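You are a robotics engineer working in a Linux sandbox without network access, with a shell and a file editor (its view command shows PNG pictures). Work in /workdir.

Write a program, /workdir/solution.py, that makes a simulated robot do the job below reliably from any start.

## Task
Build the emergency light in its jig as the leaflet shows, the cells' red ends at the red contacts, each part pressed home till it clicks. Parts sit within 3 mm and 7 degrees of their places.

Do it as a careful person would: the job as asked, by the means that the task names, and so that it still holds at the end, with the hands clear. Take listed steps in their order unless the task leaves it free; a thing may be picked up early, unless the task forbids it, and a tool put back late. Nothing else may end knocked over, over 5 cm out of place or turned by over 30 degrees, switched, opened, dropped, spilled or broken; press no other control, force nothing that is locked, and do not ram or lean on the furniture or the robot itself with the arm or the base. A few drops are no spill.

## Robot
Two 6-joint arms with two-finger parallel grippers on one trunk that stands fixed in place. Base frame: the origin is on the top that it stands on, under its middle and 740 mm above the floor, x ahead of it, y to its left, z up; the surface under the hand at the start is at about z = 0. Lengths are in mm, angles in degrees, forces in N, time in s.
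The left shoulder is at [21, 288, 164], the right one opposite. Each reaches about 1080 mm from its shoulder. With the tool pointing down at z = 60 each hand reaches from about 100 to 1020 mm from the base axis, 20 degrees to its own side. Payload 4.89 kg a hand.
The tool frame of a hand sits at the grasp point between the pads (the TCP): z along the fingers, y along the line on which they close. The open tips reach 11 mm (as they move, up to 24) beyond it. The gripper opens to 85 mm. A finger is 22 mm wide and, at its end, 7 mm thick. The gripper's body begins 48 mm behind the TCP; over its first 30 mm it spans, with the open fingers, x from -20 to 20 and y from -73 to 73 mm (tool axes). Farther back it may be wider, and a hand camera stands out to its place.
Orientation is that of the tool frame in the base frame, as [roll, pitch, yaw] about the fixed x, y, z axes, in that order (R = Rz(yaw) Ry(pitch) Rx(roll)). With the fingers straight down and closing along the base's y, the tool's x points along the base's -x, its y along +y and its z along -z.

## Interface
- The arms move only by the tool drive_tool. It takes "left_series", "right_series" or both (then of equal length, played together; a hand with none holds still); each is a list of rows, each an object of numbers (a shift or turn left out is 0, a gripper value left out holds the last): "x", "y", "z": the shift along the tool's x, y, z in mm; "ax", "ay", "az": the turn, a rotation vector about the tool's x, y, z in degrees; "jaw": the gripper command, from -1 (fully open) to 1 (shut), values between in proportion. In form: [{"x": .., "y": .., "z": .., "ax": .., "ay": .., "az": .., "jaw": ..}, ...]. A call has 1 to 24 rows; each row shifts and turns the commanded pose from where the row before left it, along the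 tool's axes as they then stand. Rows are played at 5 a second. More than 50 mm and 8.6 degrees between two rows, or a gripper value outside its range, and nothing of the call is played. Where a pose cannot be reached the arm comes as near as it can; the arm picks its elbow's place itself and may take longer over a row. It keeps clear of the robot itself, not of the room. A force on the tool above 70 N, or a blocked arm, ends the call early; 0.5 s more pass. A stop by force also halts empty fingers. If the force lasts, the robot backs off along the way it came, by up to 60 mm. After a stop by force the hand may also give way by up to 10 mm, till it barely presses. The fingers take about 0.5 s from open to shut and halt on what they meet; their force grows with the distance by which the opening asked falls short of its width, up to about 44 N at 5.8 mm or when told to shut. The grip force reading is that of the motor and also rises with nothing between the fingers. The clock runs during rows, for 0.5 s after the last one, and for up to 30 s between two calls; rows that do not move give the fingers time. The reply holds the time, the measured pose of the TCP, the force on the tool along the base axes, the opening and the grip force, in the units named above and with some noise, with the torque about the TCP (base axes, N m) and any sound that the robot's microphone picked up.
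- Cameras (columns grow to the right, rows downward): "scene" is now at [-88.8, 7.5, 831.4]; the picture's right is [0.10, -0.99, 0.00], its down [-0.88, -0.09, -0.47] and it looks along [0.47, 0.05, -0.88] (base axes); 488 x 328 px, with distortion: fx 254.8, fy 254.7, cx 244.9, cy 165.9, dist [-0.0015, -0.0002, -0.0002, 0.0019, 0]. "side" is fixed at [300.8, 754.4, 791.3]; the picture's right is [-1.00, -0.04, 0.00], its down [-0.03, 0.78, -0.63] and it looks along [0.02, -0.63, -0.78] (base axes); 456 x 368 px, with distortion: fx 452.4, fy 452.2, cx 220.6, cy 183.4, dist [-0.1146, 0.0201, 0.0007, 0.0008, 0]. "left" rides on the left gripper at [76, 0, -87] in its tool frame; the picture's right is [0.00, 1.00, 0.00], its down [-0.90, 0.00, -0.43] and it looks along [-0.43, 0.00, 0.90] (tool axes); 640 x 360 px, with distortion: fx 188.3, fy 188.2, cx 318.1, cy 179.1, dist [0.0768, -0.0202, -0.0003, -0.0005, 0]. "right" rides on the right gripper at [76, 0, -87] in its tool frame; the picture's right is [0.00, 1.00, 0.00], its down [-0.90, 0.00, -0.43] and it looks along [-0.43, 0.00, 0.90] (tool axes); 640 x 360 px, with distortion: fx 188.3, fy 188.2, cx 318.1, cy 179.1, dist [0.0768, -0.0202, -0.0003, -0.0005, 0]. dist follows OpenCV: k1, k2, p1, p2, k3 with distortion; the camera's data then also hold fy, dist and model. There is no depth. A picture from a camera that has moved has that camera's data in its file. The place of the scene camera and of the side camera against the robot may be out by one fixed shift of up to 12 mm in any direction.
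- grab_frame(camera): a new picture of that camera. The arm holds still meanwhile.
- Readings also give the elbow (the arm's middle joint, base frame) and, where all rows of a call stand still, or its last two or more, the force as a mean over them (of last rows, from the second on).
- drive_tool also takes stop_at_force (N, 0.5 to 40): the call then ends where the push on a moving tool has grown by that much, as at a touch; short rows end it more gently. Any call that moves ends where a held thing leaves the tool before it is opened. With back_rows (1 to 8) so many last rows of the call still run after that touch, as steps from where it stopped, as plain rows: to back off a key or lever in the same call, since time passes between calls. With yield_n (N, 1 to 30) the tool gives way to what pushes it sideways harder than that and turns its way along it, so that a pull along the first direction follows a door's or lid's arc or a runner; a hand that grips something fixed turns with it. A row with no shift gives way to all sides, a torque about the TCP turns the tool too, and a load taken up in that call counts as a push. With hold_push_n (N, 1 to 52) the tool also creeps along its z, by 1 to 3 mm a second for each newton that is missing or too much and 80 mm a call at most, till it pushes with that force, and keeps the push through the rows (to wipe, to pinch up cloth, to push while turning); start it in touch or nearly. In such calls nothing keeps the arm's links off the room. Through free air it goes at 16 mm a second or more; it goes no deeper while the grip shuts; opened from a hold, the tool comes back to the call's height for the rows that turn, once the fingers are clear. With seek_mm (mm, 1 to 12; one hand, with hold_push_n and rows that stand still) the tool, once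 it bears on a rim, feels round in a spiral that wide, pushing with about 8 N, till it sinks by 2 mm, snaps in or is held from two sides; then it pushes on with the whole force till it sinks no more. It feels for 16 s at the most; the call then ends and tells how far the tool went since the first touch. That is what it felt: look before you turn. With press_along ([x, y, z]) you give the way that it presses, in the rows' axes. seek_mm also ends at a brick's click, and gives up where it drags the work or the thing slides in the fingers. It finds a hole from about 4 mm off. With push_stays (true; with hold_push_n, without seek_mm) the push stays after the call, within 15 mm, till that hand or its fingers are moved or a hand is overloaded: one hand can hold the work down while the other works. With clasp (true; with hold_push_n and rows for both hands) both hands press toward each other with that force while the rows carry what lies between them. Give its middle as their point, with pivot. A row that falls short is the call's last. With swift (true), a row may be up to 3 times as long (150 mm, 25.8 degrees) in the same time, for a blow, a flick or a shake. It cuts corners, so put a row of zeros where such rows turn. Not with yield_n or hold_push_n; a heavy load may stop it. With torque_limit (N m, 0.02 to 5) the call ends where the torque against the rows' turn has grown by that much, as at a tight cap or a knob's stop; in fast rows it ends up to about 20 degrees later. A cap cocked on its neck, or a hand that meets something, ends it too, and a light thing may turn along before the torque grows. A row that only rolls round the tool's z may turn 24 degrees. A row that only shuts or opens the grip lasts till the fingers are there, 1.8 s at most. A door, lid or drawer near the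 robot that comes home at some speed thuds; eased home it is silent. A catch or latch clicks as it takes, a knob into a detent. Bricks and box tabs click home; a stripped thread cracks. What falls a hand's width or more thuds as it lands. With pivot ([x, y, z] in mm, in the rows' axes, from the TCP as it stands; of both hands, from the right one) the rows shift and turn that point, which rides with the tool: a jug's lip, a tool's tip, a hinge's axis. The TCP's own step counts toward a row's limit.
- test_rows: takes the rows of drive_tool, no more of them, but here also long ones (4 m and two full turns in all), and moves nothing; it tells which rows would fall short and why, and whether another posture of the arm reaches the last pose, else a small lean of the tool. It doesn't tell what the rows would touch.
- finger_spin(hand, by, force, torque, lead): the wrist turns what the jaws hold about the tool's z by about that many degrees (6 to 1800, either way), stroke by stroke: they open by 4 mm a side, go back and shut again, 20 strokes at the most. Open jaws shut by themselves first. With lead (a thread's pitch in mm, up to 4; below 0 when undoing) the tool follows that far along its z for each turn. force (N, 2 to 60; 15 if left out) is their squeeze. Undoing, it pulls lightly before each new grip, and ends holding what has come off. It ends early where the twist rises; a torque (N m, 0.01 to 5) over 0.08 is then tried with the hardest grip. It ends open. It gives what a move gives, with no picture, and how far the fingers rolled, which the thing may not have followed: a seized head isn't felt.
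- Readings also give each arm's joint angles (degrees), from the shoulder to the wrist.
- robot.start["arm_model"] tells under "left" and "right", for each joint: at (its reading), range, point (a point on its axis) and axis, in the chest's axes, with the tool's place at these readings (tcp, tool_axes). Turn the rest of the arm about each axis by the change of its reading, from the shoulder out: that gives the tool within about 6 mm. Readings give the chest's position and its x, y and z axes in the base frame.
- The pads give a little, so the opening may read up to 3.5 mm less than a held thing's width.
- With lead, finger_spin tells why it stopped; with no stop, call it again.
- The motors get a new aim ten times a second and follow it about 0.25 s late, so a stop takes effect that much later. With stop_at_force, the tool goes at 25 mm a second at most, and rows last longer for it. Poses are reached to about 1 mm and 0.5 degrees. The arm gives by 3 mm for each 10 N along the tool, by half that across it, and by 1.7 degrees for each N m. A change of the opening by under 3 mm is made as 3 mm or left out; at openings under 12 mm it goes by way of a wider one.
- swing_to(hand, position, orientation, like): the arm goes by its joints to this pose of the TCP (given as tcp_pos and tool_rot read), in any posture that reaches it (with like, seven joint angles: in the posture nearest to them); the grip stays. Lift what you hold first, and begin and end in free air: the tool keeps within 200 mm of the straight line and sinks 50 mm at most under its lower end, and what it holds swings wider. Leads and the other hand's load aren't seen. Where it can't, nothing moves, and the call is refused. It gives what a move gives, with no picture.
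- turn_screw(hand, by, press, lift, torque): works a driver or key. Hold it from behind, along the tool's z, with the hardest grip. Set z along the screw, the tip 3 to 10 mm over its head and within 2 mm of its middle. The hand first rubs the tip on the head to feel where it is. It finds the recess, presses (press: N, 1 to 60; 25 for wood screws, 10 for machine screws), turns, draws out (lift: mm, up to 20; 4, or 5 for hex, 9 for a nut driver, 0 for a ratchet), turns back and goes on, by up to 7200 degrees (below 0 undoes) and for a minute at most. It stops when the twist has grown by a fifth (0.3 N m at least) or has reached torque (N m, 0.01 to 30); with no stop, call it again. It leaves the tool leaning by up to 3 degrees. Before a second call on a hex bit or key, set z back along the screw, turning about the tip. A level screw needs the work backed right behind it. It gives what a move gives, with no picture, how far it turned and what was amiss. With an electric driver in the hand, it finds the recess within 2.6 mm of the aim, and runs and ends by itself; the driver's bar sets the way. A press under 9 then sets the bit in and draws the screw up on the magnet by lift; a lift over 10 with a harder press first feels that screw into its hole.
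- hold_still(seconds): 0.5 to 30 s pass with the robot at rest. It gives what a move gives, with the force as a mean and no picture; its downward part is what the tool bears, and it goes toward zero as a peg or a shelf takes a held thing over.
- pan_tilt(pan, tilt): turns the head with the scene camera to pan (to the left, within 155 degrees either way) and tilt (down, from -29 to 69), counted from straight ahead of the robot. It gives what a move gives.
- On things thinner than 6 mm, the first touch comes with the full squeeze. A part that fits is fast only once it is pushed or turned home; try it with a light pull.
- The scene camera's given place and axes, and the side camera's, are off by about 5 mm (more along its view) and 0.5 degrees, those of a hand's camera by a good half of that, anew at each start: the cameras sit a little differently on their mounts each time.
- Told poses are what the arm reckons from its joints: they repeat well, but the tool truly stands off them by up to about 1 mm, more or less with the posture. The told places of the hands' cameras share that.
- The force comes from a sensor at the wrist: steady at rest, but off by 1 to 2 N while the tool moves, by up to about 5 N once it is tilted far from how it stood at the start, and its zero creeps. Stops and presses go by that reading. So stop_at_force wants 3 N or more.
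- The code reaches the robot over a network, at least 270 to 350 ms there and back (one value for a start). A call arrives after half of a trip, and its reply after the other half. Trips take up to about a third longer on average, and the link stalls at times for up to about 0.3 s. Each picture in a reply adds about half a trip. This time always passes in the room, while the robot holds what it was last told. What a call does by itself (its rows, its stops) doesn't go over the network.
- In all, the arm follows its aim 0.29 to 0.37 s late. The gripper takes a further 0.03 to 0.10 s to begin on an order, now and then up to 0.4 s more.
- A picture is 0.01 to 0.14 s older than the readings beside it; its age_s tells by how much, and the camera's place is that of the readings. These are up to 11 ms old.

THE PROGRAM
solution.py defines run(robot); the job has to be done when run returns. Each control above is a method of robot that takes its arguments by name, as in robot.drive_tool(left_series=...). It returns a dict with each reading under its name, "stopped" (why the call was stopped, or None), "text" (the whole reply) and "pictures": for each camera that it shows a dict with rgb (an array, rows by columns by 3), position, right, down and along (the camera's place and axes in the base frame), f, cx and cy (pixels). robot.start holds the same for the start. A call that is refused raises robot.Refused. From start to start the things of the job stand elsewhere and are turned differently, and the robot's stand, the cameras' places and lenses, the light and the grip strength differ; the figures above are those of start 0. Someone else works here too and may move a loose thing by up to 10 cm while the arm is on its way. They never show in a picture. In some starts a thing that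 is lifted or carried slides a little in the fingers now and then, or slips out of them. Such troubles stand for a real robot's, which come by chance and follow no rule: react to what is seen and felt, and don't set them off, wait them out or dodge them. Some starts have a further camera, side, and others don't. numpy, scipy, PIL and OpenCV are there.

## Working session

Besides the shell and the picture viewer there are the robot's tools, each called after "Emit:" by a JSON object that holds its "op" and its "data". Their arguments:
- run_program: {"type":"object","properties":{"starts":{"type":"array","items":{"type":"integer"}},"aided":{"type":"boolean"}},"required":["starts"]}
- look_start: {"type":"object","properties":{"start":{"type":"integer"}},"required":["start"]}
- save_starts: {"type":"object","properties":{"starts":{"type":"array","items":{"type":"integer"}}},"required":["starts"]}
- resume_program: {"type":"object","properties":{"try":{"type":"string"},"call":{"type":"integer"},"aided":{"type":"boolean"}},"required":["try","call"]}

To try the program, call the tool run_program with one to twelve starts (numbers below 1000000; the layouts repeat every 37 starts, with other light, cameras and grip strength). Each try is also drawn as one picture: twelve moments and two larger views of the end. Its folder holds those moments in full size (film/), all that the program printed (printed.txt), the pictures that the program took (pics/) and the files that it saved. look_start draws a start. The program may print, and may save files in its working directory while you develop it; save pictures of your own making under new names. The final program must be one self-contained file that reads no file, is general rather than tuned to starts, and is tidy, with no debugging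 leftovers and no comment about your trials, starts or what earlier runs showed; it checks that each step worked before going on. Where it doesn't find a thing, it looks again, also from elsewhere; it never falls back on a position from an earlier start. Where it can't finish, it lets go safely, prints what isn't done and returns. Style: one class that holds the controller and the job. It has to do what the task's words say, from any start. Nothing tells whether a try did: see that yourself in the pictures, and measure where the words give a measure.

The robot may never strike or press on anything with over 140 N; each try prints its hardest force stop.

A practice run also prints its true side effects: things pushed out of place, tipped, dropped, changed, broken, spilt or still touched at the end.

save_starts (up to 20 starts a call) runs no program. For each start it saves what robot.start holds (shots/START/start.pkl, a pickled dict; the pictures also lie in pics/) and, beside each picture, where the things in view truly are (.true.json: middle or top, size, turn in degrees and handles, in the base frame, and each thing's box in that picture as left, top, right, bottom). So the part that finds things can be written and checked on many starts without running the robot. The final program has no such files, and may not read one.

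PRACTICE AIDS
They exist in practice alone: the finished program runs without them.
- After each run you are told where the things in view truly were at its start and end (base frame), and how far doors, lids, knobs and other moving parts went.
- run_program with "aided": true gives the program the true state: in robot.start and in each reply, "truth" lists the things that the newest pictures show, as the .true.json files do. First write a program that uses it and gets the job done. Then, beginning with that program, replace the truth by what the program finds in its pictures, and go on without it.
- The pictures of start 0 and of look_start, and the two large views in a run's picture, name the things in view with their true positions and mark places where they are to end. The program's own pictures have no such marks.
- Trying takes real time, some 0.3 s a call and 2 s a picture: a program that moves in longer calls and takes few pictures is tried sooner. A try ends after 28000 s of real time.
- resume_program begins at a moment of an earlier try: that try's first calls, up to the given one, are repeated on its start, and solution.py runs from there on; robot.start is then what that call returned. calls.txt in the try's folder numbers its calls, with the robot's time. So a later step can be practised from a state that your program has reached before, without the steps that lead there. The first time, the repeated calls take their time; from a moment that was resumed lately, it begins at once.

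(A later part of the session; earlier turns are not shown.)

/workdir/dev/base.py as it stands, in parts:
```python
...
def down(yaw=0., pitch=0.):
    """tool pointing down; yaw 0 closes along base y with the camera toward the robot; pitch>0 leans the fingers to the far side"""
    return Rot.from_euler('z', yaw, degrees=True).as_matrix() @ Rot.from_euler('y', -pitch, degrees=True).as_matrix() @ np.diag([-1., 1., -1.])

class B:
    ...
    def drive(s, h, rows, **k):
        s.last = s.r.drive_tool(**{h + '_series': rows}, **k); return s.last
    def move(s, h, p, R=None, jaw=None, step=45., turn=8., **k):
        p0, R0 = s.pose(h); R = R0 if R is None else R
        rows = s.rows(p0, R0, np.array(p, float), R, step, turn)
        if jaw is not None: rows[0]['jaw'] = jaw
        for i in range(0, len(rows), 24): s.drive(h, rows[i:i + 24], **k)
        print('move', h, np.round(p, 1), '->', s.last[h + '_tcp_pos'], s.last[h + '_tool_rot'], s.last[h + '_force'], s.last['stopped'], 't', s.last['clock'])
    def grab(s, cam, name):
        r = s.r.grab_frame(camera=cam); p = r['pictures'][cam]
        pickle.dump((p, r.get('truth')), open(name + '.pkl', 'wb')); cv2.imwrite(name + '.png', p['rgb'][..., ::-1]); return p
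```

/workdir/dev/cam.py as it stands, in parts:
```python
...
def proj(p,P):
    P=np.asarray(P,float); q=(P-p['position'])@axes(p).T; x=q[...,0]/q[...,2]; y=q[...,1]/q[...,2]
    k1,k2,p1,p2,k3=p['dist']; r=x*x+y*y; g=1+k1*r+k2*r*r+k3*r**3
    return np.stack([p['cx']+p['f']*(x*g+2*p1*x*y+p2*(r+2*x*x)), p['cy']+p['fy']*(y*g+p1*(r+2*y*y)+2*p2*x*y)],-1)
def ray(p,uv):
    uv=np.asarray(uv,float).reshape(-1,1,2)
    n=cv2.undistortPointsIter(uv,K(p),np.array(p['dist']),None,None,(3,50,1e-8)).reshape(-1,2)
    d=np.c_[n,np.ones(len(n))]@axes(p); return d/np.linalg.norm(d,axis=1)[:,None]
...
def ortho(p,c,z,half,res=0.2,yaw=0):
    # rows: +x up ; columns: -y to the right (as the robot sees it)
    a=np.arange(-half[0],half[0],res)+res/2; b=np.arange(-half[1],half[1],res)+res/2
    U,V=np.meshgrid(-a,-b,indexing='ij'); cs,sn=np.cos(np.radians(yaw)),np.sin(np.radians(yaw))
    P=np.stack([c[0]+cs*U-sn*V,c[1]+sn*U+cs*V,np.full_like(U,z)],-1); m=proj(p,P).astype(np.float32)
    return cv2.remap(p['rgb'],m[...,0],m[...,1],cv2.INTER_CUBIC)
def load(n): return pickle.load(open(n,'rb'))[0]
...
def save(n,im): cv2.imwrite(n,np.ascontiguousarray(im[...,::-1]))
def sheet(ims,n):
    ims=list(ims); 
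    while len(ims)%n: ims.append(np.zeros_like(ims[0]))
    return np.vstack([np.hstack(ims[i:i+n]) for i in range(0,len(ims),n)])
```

View /tmp/a.png

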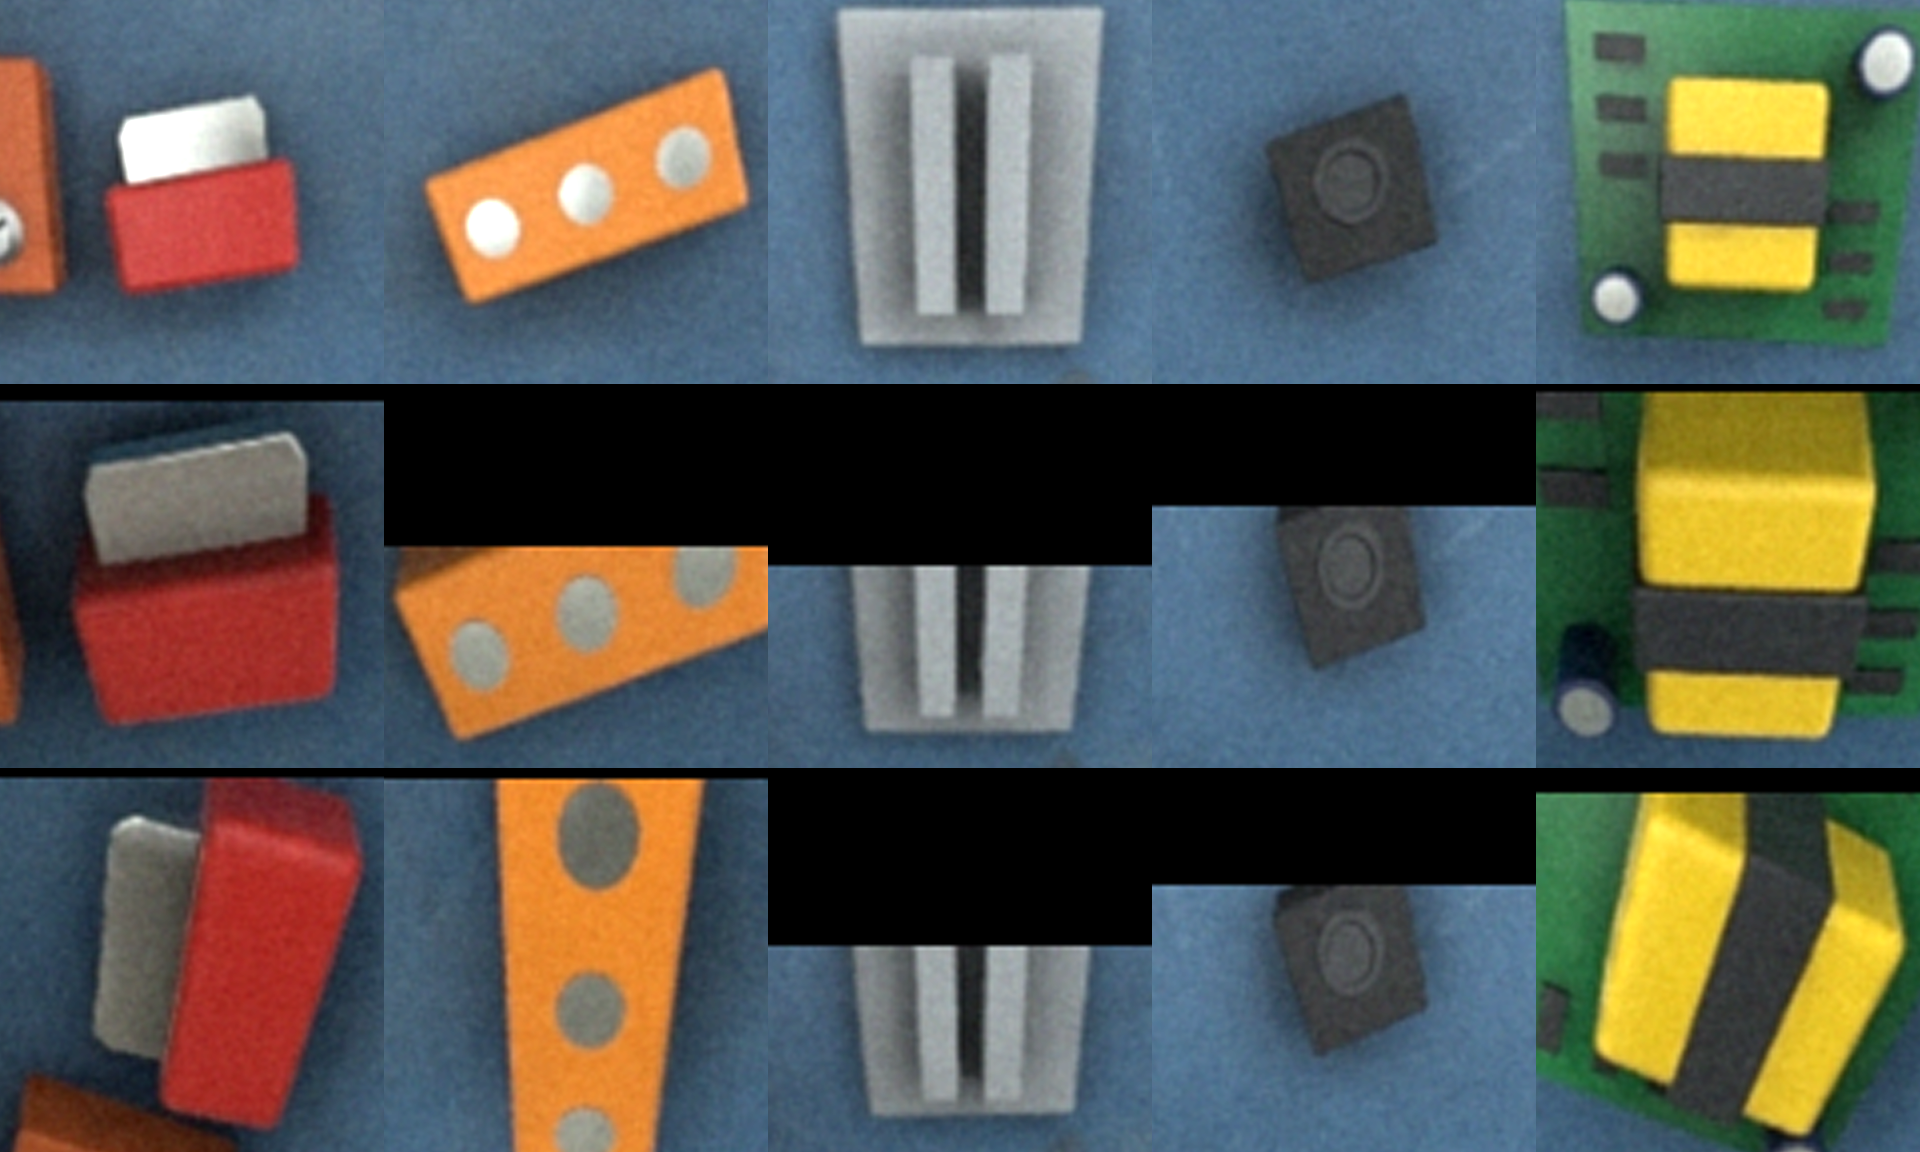

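View /tmp/b.png

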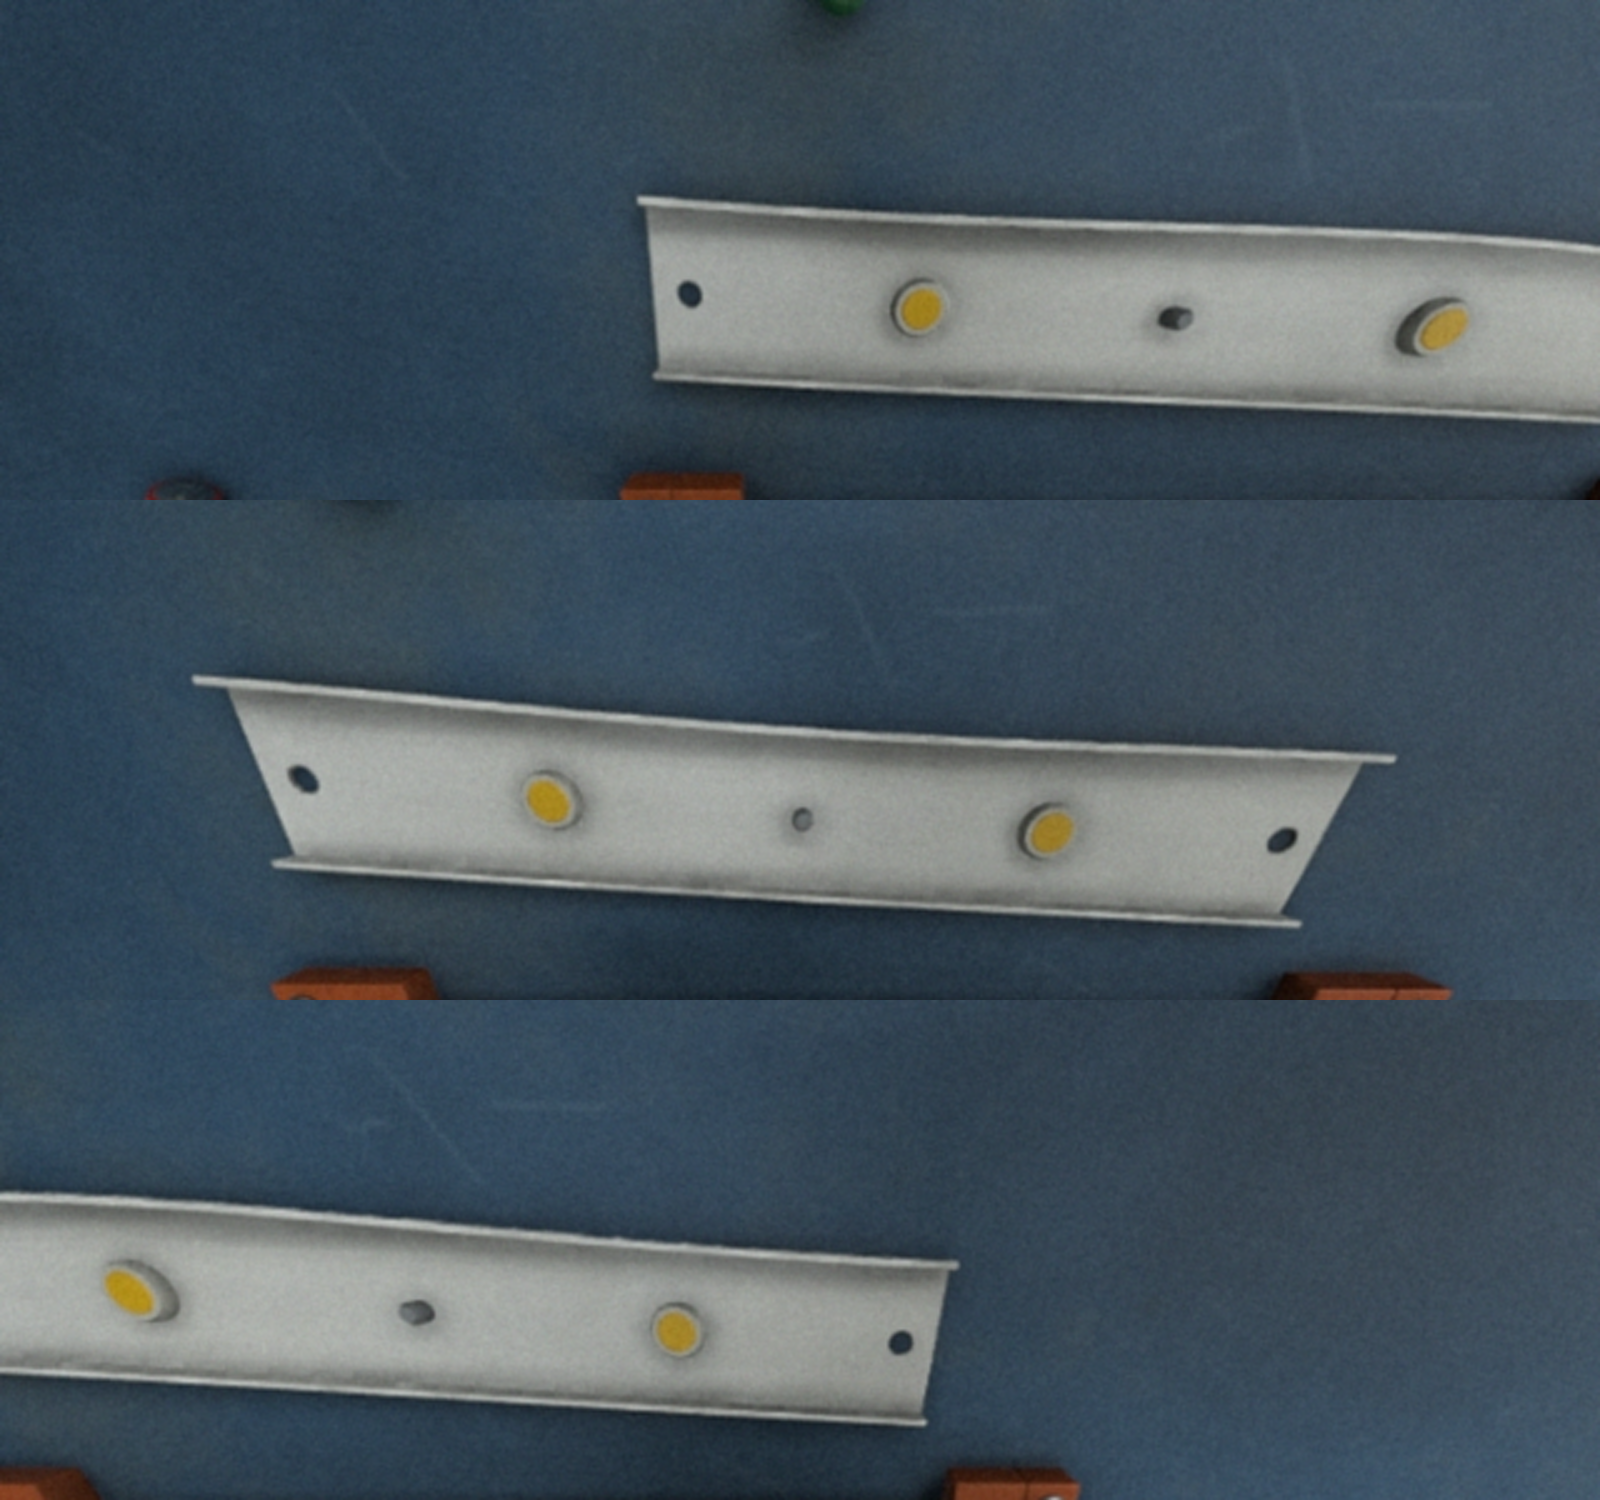

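```bash
cd /workdir/dev; python3 - <<'E'
from cam import *
S=[pickle.load(open(f'../shots/{s}/start.pkl','rb')) for s in range(37)]
save('/tmp/a.png',sheet([s['pictures']['scene']['rgb'] for s in S[:20]],4))
save('/tmp/b.png',sheet([s['pictures']['scene']['rgb'] for s in S[20:]],4))
for i,s in enumerate(S): print(i,list(s['pictures']),s['left_tcp_pos'],s['right_tcp_pos'],s['left_tool_rot'],s['head pan, tilt'],s['chest position'],s['pictures']['scene']['position'],s['pictures']['left']['f'],s['pictures']['right']['f'],s['pictures']['left']['rgb'].shape,s['pictures']['left']['dist'][:2])
E
```

```text
0 ['scene', 'right', 'left', 'side'] [543.7, 139.1, 305.4] [643.6, -368.3, 260.7] [-180.0, 0.0, 180.0] [6.0, 62.1] [0.1, -0.0, 163.9] [-88.8   7.5 831.4] 188.3 188.3 (360, 640, 3) [ 0.0768 -0.0202]
1 ['scene', 'right', 'left', 'side'] [558.8, 44.3, 316.4] [455.2, -474.6, 310.3] [180.0, 0.0, -180.0] [-8.7, 65.0] [0.1, 0.1, 164.0] [-93.6 -10.1 827.9] 188.3 188.3 (360, 640, 3) [ 0.0768 -0.0202]
2 ['scene', 'right', 'left', 'side'] [598.1, 321.6, 332.0] [538.4, -155.5, 319.6] [180.0, 0.0, -180.0] [15.0, 65.2] [-0.1, -0.0, 163.9] [-95.3  17.4 827.7] 188.3 188.3 (360, 640, 3) [ 0.0768 -0.0202]
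3 ['scene', 'right', 'left', 'side'] [549.0, 231.1, 276.9] [636.6, -248.4, 282.0] [180.0, 0.0, 180.0] [4.6, 66.3] [0.0, -0.2, 164.0] [-94.9   5.2 826.4] 188.3 188.3 (360, 640, 3) [ 0.0768 -0.0202]
4 ['scene', 'right', 'left', 'side'] [538.3, 158.0, 299.7] [674.1, -353.8, 293.6] [180.0, 0.0, -180.0] [5.5, 64.8] [-0.1, -0.1, 164.0] [-92.7   6.5 828.1] 188.3 188.3 (360, 640, 3) [ 0.0768 -0.0202]
5 ['scene', 'right', 'left', 'side'] [667.1, 272.5, 261.0] [527.6, -319.3, 306.6] [-180.0, 0.0, -180.0] [5.7, 64.4] [0.1, 0.1, 163.8] [-92.2   6.7 828.6] 188.3 188.3 (360, 640, 3) [ 0.0768 -0.0202]
6 ['scene', 'right', 'left', 'side'] [388.1, -17.8, 339.9] [384.2, -408.8, 267.1] [180.0, 0.0, 180.0] [-2.6, 69.3] [-0.0, -0.2, 164.0] [-99.3  -2.8 823.2] 188.3 188.3 (360, 640, 3) [ 0.0768 -0.0202]
7 ['scene', 'right', 'left', 'side'] [550.3, 110.8, 286.2] [507.5, -238.4, 283.5] [-180.0, 0.0, 179.9] [2.6, 62.8] [-0.2, -0.0, 164.0] [-89.5   3.3 830.6] 188.3 188.3 (360, 640, 3) [ 0.0768 -0.0202]
8 ['scene', 'right', 'left', 'side'] [589.6, 301.7, 309.7] [590.0, -181.4, 288.5] [180.0, 0.1, 180.0] [8.5, 61.8] [0.0, 0.2, 164.2] [-88.9  10.7 831.7] 188.3 188.3 (360, 640, 3) [ 0.0768 -0.0202]
9 ['scene', 'right', 'left', 'side'] [490.7, 272.1, 319.0] [542.9, -141.6, 297.6] [-179.9, 0.0, 180.0] [2.9, 61.0] [0.0, 0.0, 164.1] [-87.1   3.7 832.8] 188.3 188.3 (360, 640, 3) [ 0.0768 -0.0202]
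10 ['scene', 'right', 'left', 'side'] [602.3, 228.1, 295.9] [573.5, -204.0, 314.5] [-179.9, 0.1, -180.0] [8.0, 64.4] [0.0, 0.0, 164.1] [-92.5   9.6 828.6] 188.3 188.3 (360, 640, 3) [ 0.0768 -0.0202]
11 ['scene', 'right', 'left', 'side'] [552.4, 98.1, 266.9] [565.0, -376.6, 298.3] [180.0, 0.0, 180.0] [-1.1, 64.7] [0.1, 0.0, 164.0] [-92.3  -1.3 828.3] 188.3 188.3 (360, 640, 3) [ 0.0768 -0.0202]
12 ['scene', 'right', 'left', 'side'] [561.2, -22.0, 318.5] [540.7, -524.7, 302.3] [180.0, 0.1, 180.0] [-4.2, 68.8] [0.1, -0.0, 164.0] [-98.6  -4.5 823.7] 188.3 188.3 (360, 640, 3) [ 0.0768 -0.0202]
13 ['scene', 'right', 'left', 'side'] [508.9, 236.6, 328.2] [659.7, -230.4, 256.3] [-180.0, 0.0, -180.0] [8.4, 63.7] [-0.1, -0.1, 164.0] [-91.5  10.  829.5] 188.3 188.3 (360, 640, 3) [ 0.0768 -0.0202]
14 ['scene', 'right', 'left', 'side'] [544.0, 137.8, 341.8] [495.3, -263.1, 242.8] [180.0, 0.0, -179.9] [0.4, 64.6] [-0.1, -0.1, 164.0] [-9.210e+01  5.000e-01  8.284e+02] 188.3 188.3 (360, 640, 3) [ 0.0768 -0.0202]
15 ['scene', 'right', 'left', 'side'] [608.4, 229.0, 305.7] [609.5, -243.9, 296.5] [-180.0, 0.0, -180.0] [0.2, 66.1] [-0.0, 0.4, 164.0] [-9.440e+01  2.000e-01  8.266e+02] 188.3 188.3 (360, 640, 3) [ 0.0768 -0.0202]
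16 ['scene', 'right', 'left', 'side'] [527.1, 192.0, 328.1] [517.6, -387.2, 254.0] [-180.0, 0.0, -180.0] [-12.3, 65.5] [0.0, -0.0, 163.8] [-94.9 -14.2 827.3] 188.3 188.3 (360, 640, 3) [ 0.0768 -0.0202]
17 ['scene', 'right', 'left', 'side'] [549.6, 115.4, 239.8] [509.0, -337.0, 330.6] [-179.9, 0.1, 180.0] [-8.1, 63.0] [-0.0, -0.2, 164.0] [-90.6  -9.9 830.3] 188.3 188.3 (360, 640, 3) [ 0.0768 -0.0202]
18 ['scene', 'right', 'left', 'side'] [540.9, 150.7, 318.8] [506.0, -242.4, 286.9] [180.0, -0.1, -179.9] [-5.3, 63.3] [-0.1, -0.0, 164.1] [-90.5  -6.4 829.9] 188.3 188.3 (360, 640, 3) [ 0.0768 -0.0202]
19 ['scene', 'right', 'left', 'side'] [525.8, 297.9, 320.9] [542.5, -142.2, 266.2] [-180.0, 0.0, 180.0] [16.8, 62.9] [0.2, 0.0, 164.0] [-92.7  20.3 830.5] 188.3 188.3 (360, 640, 3) [ 0.0768 -0.0202]
20 ['scene', 'right', 'left', 'side'] [559.1, 51.2, 324.8] [519.9, -484.9, 309.5] [-180.0, 0.1, 180.0] [6.0, 65.6] [0.0, -0.1, 164.2] [-93.9   6.9 827.2] 188.3 188.3 (360, 640, 3) [ 0.0768 -0.0202]
21 ['scene', 'right', 'left', 'side'] [558.9, 49.5, 275.3] [610.5, -494.9, 338.0] [-180.0, 0.0, 180.0] [-4.9, 65.0] [-0.2, 0.1, 163.9] [-93.   -5.8 827.9] 188.3 188.3 (360, 640, 3) [ 0.0768 -0.0202]
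22 ['scene', 'right', 'left', 'side'] [626.4, 267.5, 338.6] [591.2, -284.0, 303.6] [180.0, 0.0, 180.0] [2.9, 64.7] [-0.1, 0.0, 164.1] [-92.5   3.5 828.2] 188.3 188.3 (360, 640, 3) [ 0.0768 -0.0202]
23 ['scene', 'right', 'left', 'side'] [574.2, 234.9, 244.2] [602.2, -190.9, 312.4] [180.0, 0.0, 179.9] [5.5, 64.3] [0.0, 0.1, 163.7] [-92.    6.5 828.8] 188.3 188.3 (360, 640, 3) [ 0.0768 -0.0202]
24 ['scene', 'right', 'left', 'side'] [548.0, 119.4, 273.5] [594.2, -387.9, 293.5] [-180.0, 0.0, 180.0] [-8.9, 63.6] [-0.1, 0.2, 163.9] [-91.5 -10.6 829.6] 188.3 188.3 (360, 640, 3) [ 0.0768 -0.0202]
25 ['scene', 'right', 'left', 'side'] [620.8, 178.4, 298.5] [542.6, -352.7, 272.8] [-180.0, 0.0, -180.0] [5.3, 62.6] [-0.0, 0.1, 164.1] [-89.6   6.5 830.7] 188.3 188.3 (360, 640, 3) [ 0.0768 -0.0202]
26 ['scene', 'right', 'left', 'side'] [653.7, 341.6, 293.0] [644.3, -205.3, 268.3] [180.0, 0.0, -180.0] [8.2, 64.0] [-0.2, -0.1, 164.0] [-92.    9.9 829. ] 188.3 188.3 (360, 640, 3) [ 0.0768 -0.0202]
27 ['scene', 'right', 'left', 'side'] [557.5, 62.2, 292.5] [566.9, -481.6, 337.2] [180.0, 0.0, 180.0] [-8.5, 63.3] [0.0, -0.0, 163.7] [-91.  -10.3 830. ] 188.3 188.3 (360, 640, 3) [ 0.0768 -0.0202]
28 ['scene', 'right', 'left', 'side'] [624.5, 42.7, 283.1] [579.0, -435.6, 334.2] [180.0, 0.0, 180.0] [11.1, 66.5] [-0.0, -0.1, 164.1] [-96.2  12.5 826.1] 188.3 188.3 (360, 640, 3) [ 0.0768 -0.0202]
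29 ['scene', 'right', 'left', 'side'] [545.1, 131.6, 283.5] [476.6, -296.3, 342.4] [180.0, 0.0, 180.0] [-4.1, 64.8] [0.1, -0.1, 164.2] [-92.6  -4.9 828.1] 188.3 188.3 (360, 640, 3) [ 0.0768 -0.0202]
30 ['scene', 'right', 'left', 'side'] [551.9, 99.3, 301.9] [574.4, -301.3, 268.3] [179.9, -0.1, -179.9] [2.0, 63.4] [-0.0, 0.0, 164.0] [-90.5   2.5 829.8] 188.3 188.3 (360, 640, 3) [ 0.0768 -0.0202]
31 ['scene', 'right', 'left', 'side'] [554.3, 87.6, 335.4] [595.5, -496.8, 291.7] [180.0, 0.0, 180.0] [-5.5, 62.1] [0.0, -0.0, 164.1] [-88.8  -6.8 831.5] 188.3 188.3 (360, 640, 3) [ 0.0768 -0.0202]
32 ['scene', 'right', 'left', 'side'] [595.3, 203.1, 271.8] [639.7, -332.1, 318.1] [-180.0, 0.0, 180.0] [2.4, 63.4] [-0.1, 0.1, 164.0] [-90.4   2.9 829.9] 188.3 188.3 (360, 640, 3) [ 0.0768 -0.0202]
33 ['scene', 'right', 'left', 'side'] [561.0, 2.0, 334.0] [356.5, -433.8, 293.9] [-180.0, 0.0, -180.0] [-14.8, 62.7] [0.1, -0.0, 164.0] [-91.7 -18.  830.7] 188.3 188.3 (360, 640, 3) [ 0.0768 -0.0202]
34 ['scene', 'right', 'left', 'side'] [532.3, 178.3, 342.6] [525.5, -312.1, 333.8] [180.0, 0.0, -180.0] [-8.0, 62.6] [-0.3, -0.2, 164.0] [-89.8  -9.9 830.8] 188.3 188.3 (360, 640, 3) [ 0.0768 -0.0202]
35 ['scene', 'right', 'left', 'side'] [522.8, 203.8, 342.4] [679.5, -348.5, 240.8] [-180.0, 0.0, 180.0] [5.1, 62.8] [-0.1, -0.1, 164.0] [-89.7   6.3 830.5] 188.3 188.3 (360, 640, 3) [ 0.0768 -0.0202]
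36 ['scene', 'right', 'left', 'side'] [531.2, 180.7, 282.7] [596.6, -279.1, 246.7] [-180.0, 0.0, -179.9] [-0.6, 63.6] [0.0, 0.1, 164.1] [-9.060e+01 -7.000e-01  8.296e+02] 188.3 188.3 (360, 640, 3) [ 0.0768 -0.0202]
```

View /tmp/a.png

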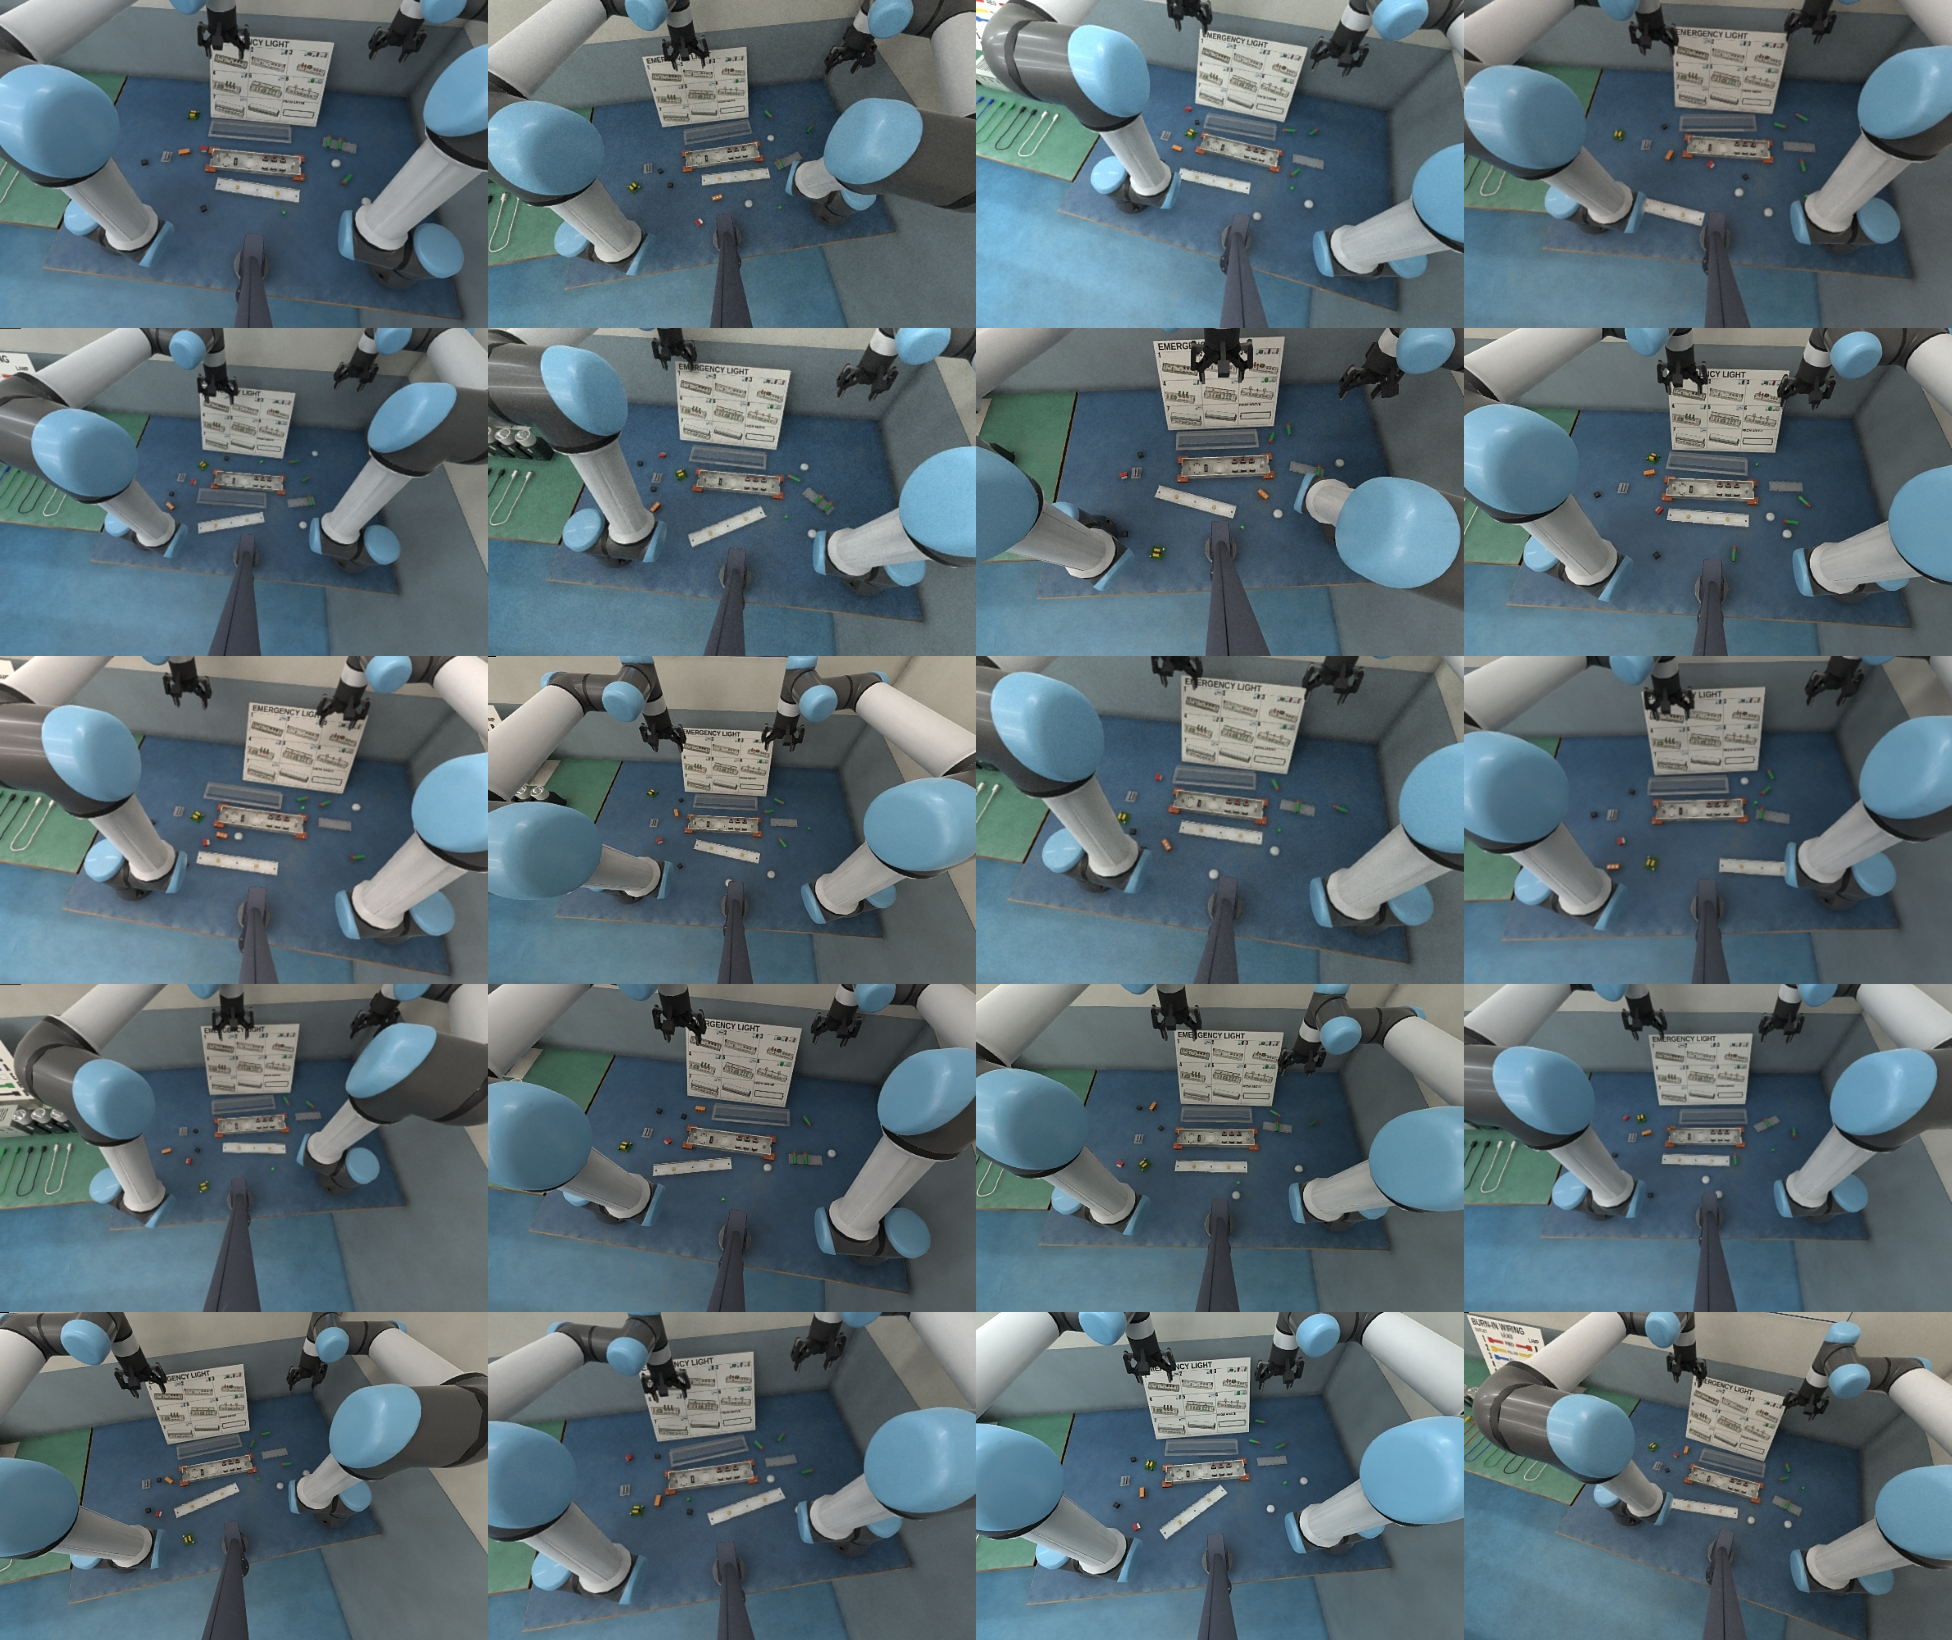

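```bash
cd /workdir/dev; cat > tri.py <<'E'
from cam import *
def tri(obs):
    A=np.zeros((3,3)); b=np.zeros(3)
    for p,uv in obs:
        d=ray(p,uv)[0]; M=np.eye(3)-np.outer(d,d); A+=M; b+=M@p['position']
    X=np.linalg.solve(A,b); return X,[np.round(proj(p,X)-uv,2) for p,uv in obs]
def grid(im,half,res,step=10):
    im=im.copy()
    for a in range(-200,201,step):
        r=int(round((half[0]-a)/res)); c=int(round((half[1]-a)/res))
        if 0<=r<im.shape[0]: im[r,::4]=(255,0,255); cv2.putText(im,str(a),(0,r),0,.4,(255,255,0))
        if 0<=c<im.shape[1]: im[::4,c]=(255,0,255); cv2.putText(im,str(a),(c,10),0,.4,(255,255,0))
    return im
E
python3 - <<'E'
from tri import *
T=[load(f'../runs/005_start0/top{i}.pkl') for i in range(10)]
def at(i,x,y,x0,y0): return T[i],np.array([160+(x-x0+.5)/3-.5,(y-y0+.5)/3-.5])
o=np.array([350,20,0])
def show(n,*obs):
    X,r=tri(obs); print(n,np.round(X-o,1),r)
# a.png: 9(0,0) 7(960,0) 5(0,630) 3(960,630); b.png: 2(0,0) 1(960,0) 0(0,630) 4(960,630)
P={9:(0,0),7:(960,0),5:(0,630),3:(960,630),2:(0,0),1:(960,0),0:(0,630),4:(960,630)}
a=lambda i,x,y: at(i,x,y,*P[i])
show('postR top',a(9,551,262),a(7,1089,262))
show('postL top',a(2,843,256),a(1,1604,271),a(0,419,900))
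show('corner R far',a(9,418,456),a(7,1062,460))
show('corner L far',a(2,868,457),a(1,1677,462),a(0,546,1092))
show('notch R near outer',a(9,402,220),a(7,980,216))
show('notch R far outer',a(9,410,302),a(7,1009,299))
show('notch R bottom near outer',a(9,414,226),a(7,1038,224))
show('notch L near outer',a(2,950,211),a(1,1728,222),a(0,564,860))
show('notch L far outer',a(2,918,297),a(1,1706,306),a(0,557,939))
show('notch L bottom near outer',a(2,886,219),a(1,1689,229),a(0,552,865))
show('pad near R',a(5,604,800),a(3,1228,801),a(4,1407,803),a(2,81,154))
show('pad near L',a(5,806,794),a(3,1427,801),a(4,1604,801),a(2,293,161))
show('pad far R',a(5,587,979),a(3,1253,981),a(4,1411,982),a(2,133,342))
show('pad far L',a(5,765,977),a(3,1428,981),a(4,1586,982),a(2,312,345))
show('red1 top',a(9,699,403),a(7,1352,406))
show('red2 top',a(9,858,399),a(7,1500,406),a(5,270,1035))
show('red3 top',a(7,1650,405),a(5,418,1035),a(3,1066,1036),a(4,1236,1037))
show('silver1 top',a(9,767,63),a(7,1327,72))
show('silver2 top',a(7,1518,72),a(5,210,701))
show('silver3 top',a(7,1714,66),a(5,403,705),a(4,1179,703))
show('socket near',a(2,445,179),a(1,1240,187),a(0,90,809),a(3,1588,813),a(4,1780,812))
show('socket far',a(2,445,336),a(1,1262,343),a(0,128,967),a(3,1571,969),a(4,1746,968))
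show('term near',a(2,624,124),a(1,1420,134),a(0,272,760),a(3,1777,750))
show('term far',a(2,598,374),a(1,1424,378),a(0,307,1006),a(3,1718,1003))
show('term nearR',a(2,569,168),a(1,1370,177),a(0,222,803))
show('term nearL',a(2,675,166),a(1,1470,176),a(0,329,805))
show('tab near',a(5,726,738),a(3,1316,743),a(4,1513,745),a(2,161,98))
show('tab far',a(5,675,1016),a(3,1340,1020),a(4,1496,1020),a(2,222,381))
show('tab R',a(5,563,895),a(3,1192,895),a(4,1372,896),a(2,53,252))
show('tab L',a(5,840,890),a(3,1466,895),a(4,1642,896),a(2,335,260))
show('screw R',a(9,386,469),a(7,1058,471))
show('screw L',a(2,867,469),a(1,1691,473),a(0,576,1104))
ims=[]
for i,(z,) in zip((7,4,1),((8,),(8,),(8,))):
    c=[350,T[i]['position'][1]]; print(c[1]-20)
    ims.append(grid(ortho(T[i],c,z,(45,60),.125),(45,60),.125))
save('/tmp/a.png',np.clip(sheet(ims,2)*1.3,0,255).astype(np.uint8))
E
```

```text
postR top [   0.2 -133.4   44. ] [array([-0.02,  0.5 ]), array([-0.14, -0.51])]
postL top [  0.3 136.6  44.7] [array([0.09, 0.48]), array([-0.29, -0.14]), array([ 0.11, -0.32])]
corner R far [  37.4 -158.1   27.3] [array([0.02, 0.5 ]), array([-0.06, -0.52])]
corner L far [ 36.8 160.7  29.7] [array([-0.08, -0.14]), array([0.13, 0.07]), array([-0.05,  0.06])]
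notch R near outer [  -6.4 -158.7   27.2] [array([0.04, 0.56]), array([-0.21, -0.57])]
notch R far outer [   6.8 -158.    27.8] [array([0.01, 0.27]), array([-0.08, -0.28])]
notch R bottom near outer [  -6.2 -158.1   12.4] [array([0.04, 0.6 ]), array([-0.2 , -0.62])]
notch L near outer [ -6.3 161.6  28.3] [array([-0.05,  0.24]), array([-0.18,  0.5 ]), array([ 0.08, -0.71])]
notch L far outer [  7.  161.2  27.9] [array([-0.25, -0.12]), array([0.38, 0.12]), array([-0.15, -0.01])]
notch L bottom near outer [ -6.2 161.4  11.6] [array([-0.04,  0.2 ]), array([-0.08,  0.19]), array([ 0.04, -0.38])]
pad near R [-16.4   4.1  10.5] [array([0.06, 0.09]), array([-0.57, -0.16]), array([ 0.14, -0.13]), array([0.46, 0.22])]
pad near L [-16.8  43.6   9.1] [array([-0.3 ,  0.36]), array([ 0.11, -0.16]), array([ 0.19, -0.05]), array([-0.16, -0.15])]
pad far R [17.   4.1 10.6] [array([0.05, 0.47]), array([0.29, 0.17]), array([-0.23, -0.24]), array([-0.2 , -0.41])]
pad far L [16.8 43.5 11.4] [array([0.41, 0.38]), array([0.07, 0.25]), array([-0.58, -0.38]), array([ 0.12, -0.25])]
red1 top [ 27.2 -97.7  21.7] [array([ 0.01, -0.07]), array([0.  , 0.07])]
red2 top [ 27.1 -65.5  22.2] [array([-0.27,  0.35]), array([ 0.31, -0.15]), array([-0.2 , -0.19])]
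red3 top [ 27.3 -33.6  21.6] [array([ 0.02, -0.29]), array([0.15, 0.58]), array([0.19, 0.25]), array([-0.3 , -0.54])]
silver1 top [-27.8 -97.4  23.1] [array([-0.12,  0.47]), array([-0.05, -0.47])]
silver2 top [-27.7 -65.7  22.9] [array([ 0.01, -0.2 ]), array([0.05, 0.2 ])]
silver3 top [-27.9 -33.5  22.9] [array([ 0.02, -0.29]), array([0.14, 0.15]), array([-0.06,  0.13])]
socket near [-13.3  73.9  18.3] [array([-0.27, -0.15]), array([0.7 , 0.19]), array([-0.63, -0.31]), array([0.25, 0.22]), array([-0.3 ,  0.03])]
socket far [13.7 73.8 19.6] [array([ 0.46, -0.22]), array([ 0.05, -0.02]), array([-0.68, -0.4 ]), array([0.59, 0.46]), array([-0.9 ,  0.18])]
term near [-22.2 107.4  14.1] [array([ 0.27, -0.46]), array([ 0.16, -0.08]), array([-0.19, -0.04]), array([-0.4 ,  0.59])]
term far [ 22.  107.5  13.4] [array([ 0.12, -0.69]), array([0.25, 0.32]), array([-0.2 ,  0.01]), array([-0.22,  0.36])]
term nearR [-15.3  97.5  15.7] [array([ 0.14, -0.04]), array([-0.25,  0.31]), array([ 0.09, -0.27])]
term nearL [-15.5 117.2  15.1] [array([-0.45, -0.06]), array([0.79, 0.25]), array([-0.42, -0.2 ])]
tab near [-24.4  23.8  16.4] [array([-0.  ,  0.46]), array([ 0.09, -0.09]), array([-0.16, -0.2 ]), array([-0.06, -0.17])]
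tab far [24.4 23.7 15.1] [array([-0.04,  0.48]), array([ 0.08, -0.09]), array([-0.04, -0.4 ]), array([-0.04,  0.02])]
tab R [ 0.  -3.4 16.4] [array([0.09, 0.2 ]), array([0.64, 0.14]), array([-0.39,  0.07]), array([-0.49, -0.44])]
tab L [-0.1 51.5 16.4] [array([0.21, 0.25]), array([0.16, 0.51]), array([-0.39, -0.23]), array([-0.05, -0.53])]
screw R [  43.8 -167.2   16.3] [array([0.  , 0.12]), array([-0.01, -0.13])]
screw L [ 43.3 169.5  18. ] [array([-0.1 , -0.09]), array([0.16, 0.09]), array([-0.06,  0.  ])]
-79.7
10.3
110.30000000000001
```

```bash
cd /workdir/dev; cat > truth.py <<'E'
import json,numpy as np
def things(s):
    out=[]
    for c in ['scene','side','left','right']:
        for x in json.load(open(f'/workdir/shots/{s%37}/pics/000_{c}.true.json'))['things']:
            if not any(o['name']==x['name'] and o['centre']==x['centre'] for o in out): out.append(x)
    return out
E
python3 - <<'E'
from truth import *
import collections
for s in range(37):
    T=things(s); c=collections.Counter(t['name'] for t in T)
    near=[]
    for t in T:
        p=np.array(t['centre'][:2])
        for nm,b,lim in (('L',(60,420),230),('R',(60,-420),230),('M',(0,0),135)):
            d=np.linalg.norm(p-b)
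            if d<lim: near.append(f"{t['name'].split()[-1]}{p.astype(int)}{nm}{d:.0f}")
    H=[t['centre'][:2] for t in T if 'housing' in t['name']]
    print(s,len(T),H,' '.join(near), [k for k in ['pilot cap','fuse stand','cell rest'] if not c[k]])
E
cd /workdir; cat dev/base.py > solution.py; cat >> solution.py <<'E'

def run(robot):
    b = B(robot)
    def show(tag, r, h='left'): print(tag, r[h+'_tcp_pos'], r[h+'_tool_rot'], r[h+'_gripper_width'], r[h+'_force'], r['clock'])
    b.move('left', [400, 200, 200], down(0))
    for k in range(3): show('zero', b.drive('left', [dict(x=0.)]))
    for k in range(5): show('x+.3', b.drive('left', [dict(x=0.3)]))
    for k in range(4): show('x-.3', b.drive('left', [dict(x=-0.3)]))
    for k in range(4): show('y+1', b.drive('left', [dict(y=1.)]))
    for k in range(4): show('z+-10', b.drive('left', [dict(z=10.*(-1)**k)]))
    for k in range(4): show('z+-10 still', b.drive('left', [dict(z=10.*(-1)**k), {}, {}]))
    for k in range(4): show('az', b.drive('left', [dict(az=.5)]))
    show('hold', robot.hold_still(seconds=1.))
    for j in (-.5, 0, .5, .7, .8, 1): show(f'jaw{j}', b.drive('left', [dict(jaw=j)])); b.grab('left', f'jaw{j}')
    print(b.last['text'])
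    r = robot.test_rows(left_series=[dict(x=300., y=150.), dict(z=150.)]); print(r)
    r = robot.test_rows(left_series=[dict(x=50., y=10.), dict(z=150.)]); print(r)
    r = robot.test_rows(left_series=[dict(az=170.), dict(az=170.)]); print(r)
    r = robot.test_rows(left_series=[dict(x=400., y=-200.)]); print(r)
E
```

```text
0 16 [[350.0, 20.0]] dome[ 244 -364]R192 ['fuse stand']
1 15 [[350.0, -30.0]] board[264 355]L214 fuse[78 98]M125 ['pilot cap', 'fuse stand']
2 16 [] grommet[219 368]L167 dome[102 -56]M116 []
3 16 [[350.0, -30.0]]  ['pilot cap']
4 16 [[350.0, 20.0]] block[188 361]L141 grommet[251 374]L196 dome[ 162 -236]R210 ['cell rest']
5 15 [] block[216 322]L184 dome[ 173 -262]R194 ['pilot cap']
6 16 [[300.0, -30.0]] cell[ 266 -371]R212 board[  0 208]L220 grommet[ 67 322]L98 dome[ 115 -203]R224 cap[ 72 -77]M105 ['fuse stand']
7 16 [[350.0, 20.0]] cell[115 -70]M135 dome[ 193 -252]R214 ['fuse stand']
8 16 [] cell[ 255 -340]R211 grommet[135 264]L173 grommet[279 437]L220 []
9 16 [] fuse[253 350]L205 grommet[145 238]L201 dome[87 27]M91 []
10 16 [[350.0, 70.0]] board[253 403]L194 block[172 222]L227 grommet[146 298]L149 grommet[206 352]L161 dome[98 49]M110 ['fuse stand']
11 16 [[350.0, 20.0]] fuse[237 301]L213 block[142 314]L134 dome[ 199 -303]R182 ['fuse stand']
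12 15 [[350.0, -80.0]] block[244 317]L211 dome[ 185 -296]R176 dome[ 254 -376]R199 ['pilot cap', 'fuse stand']
13 16 [[350.0, 70.0]] board[272 466]L217 ['cell rest']
14 16 [[350.0, 20.0]] board[226 307]L201 fuse[227 405]L168 dome[ 218 -314]R190 dome[108 -61]M124 ['pilot cap']
15 16 [[350.0, 20.0]] grommet[ 84 235]L187 grommet[257 412]L197 dome[ 90 -38]M98 ['pilot cap']
16 16 [] fuse[192 296]L181 grommet[216 340]L175 dome[ 246 -378]R191 []
17 16 [[350.0, 20.0]] board[255 301]L228 dome[ 168 -281]R176 ['pilot cap']
18 16 [[350.0, 20.0]] fuse[148 288]L159 grommet[241 372]L187 dome[ 274 -374]R219 ['pilot cap']
19 16 [[300.0, 70.0]] dome[ 196 -238]R227 []
20 16 [[350.0, -30.0]] grommet[ 36 216]L205 dome[ 252 -381]R196 dome[ 179 -314]R159 ['fuse stand']
21 16 [[350.0, -30.0]] cell[ 251 -307]R222 board[ 94 202]L221 dome[ 134 -248]R187 cap[ 210 -372]R157 ['cell rest']
22 15 [] block[237 280]L226 grommet[152 218]L222 dome[ 171 -249]R204 ['fuse stand']
23 16 [] cell[ 225 -302]R203 board[262 311]L230 dome[107   0]M107 []
24 16 [[350.0, -80.0]] cell[ 242 -365]R190 grommet[173 248]L206 dome[ 149 -208]R230 dome[ 202 -430]R142 ['pilot cap']
25 16 [[350.0, 20.0]] cell[ 264 -318]R228 fuse[163 367]L116 ['pilot cap']
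26 16 [] block[105 231]L194 []
27 16 [[350.0, -80.0]] fuse[142 232]L205 dome[  20 -269]R156 dome[ 273 -385]R216 ['pilot cap']
28 16 [[350.0, -80.0]] grommet[ 94 195]L228 ['pilot cap']
29 16 [[350.0, 20.0]] block[208 338]L169 dome[ 281 -411]R221 ['fuse stand']
30 15 [[300.0, 70.0]] fuse[234 375]L180 grommet[185 365]L137 grommet[239 321]L205 dome[ 73 -87]M114 ['pilot cap', 'fuse stand']
31 16 [[350.0, -80.0]] fuse[106  23]M108 block[116 279]L152 grommet[ 85 -52]M100 dome[ 114 -211]R216 dome[ 234 -369]R181 ['pilot cap']
32 16 [[350.0, 20.0]] block[157 343]L124 grommet[279 404]L220 ['pilot cap']
33 16 [[350.0, -80.0]] cell[ 182 -286]R181 fuse[ 97 255]L169 dome[ 243 -403]R184 dome[ 54 -88]M103 ['fuse stand']
34 16 [[350.0, 20.0]] fuse[205 316]L178 block[115 302]L130 ['fuse stand']
35 16 [[350.0, 20.0]] board[254 358]L204 ['cell rest']
36 16 [[350.0, 20.0]] fuse[176 241]L213 dome[ 252 -401]R193 ['fuse stand']
```

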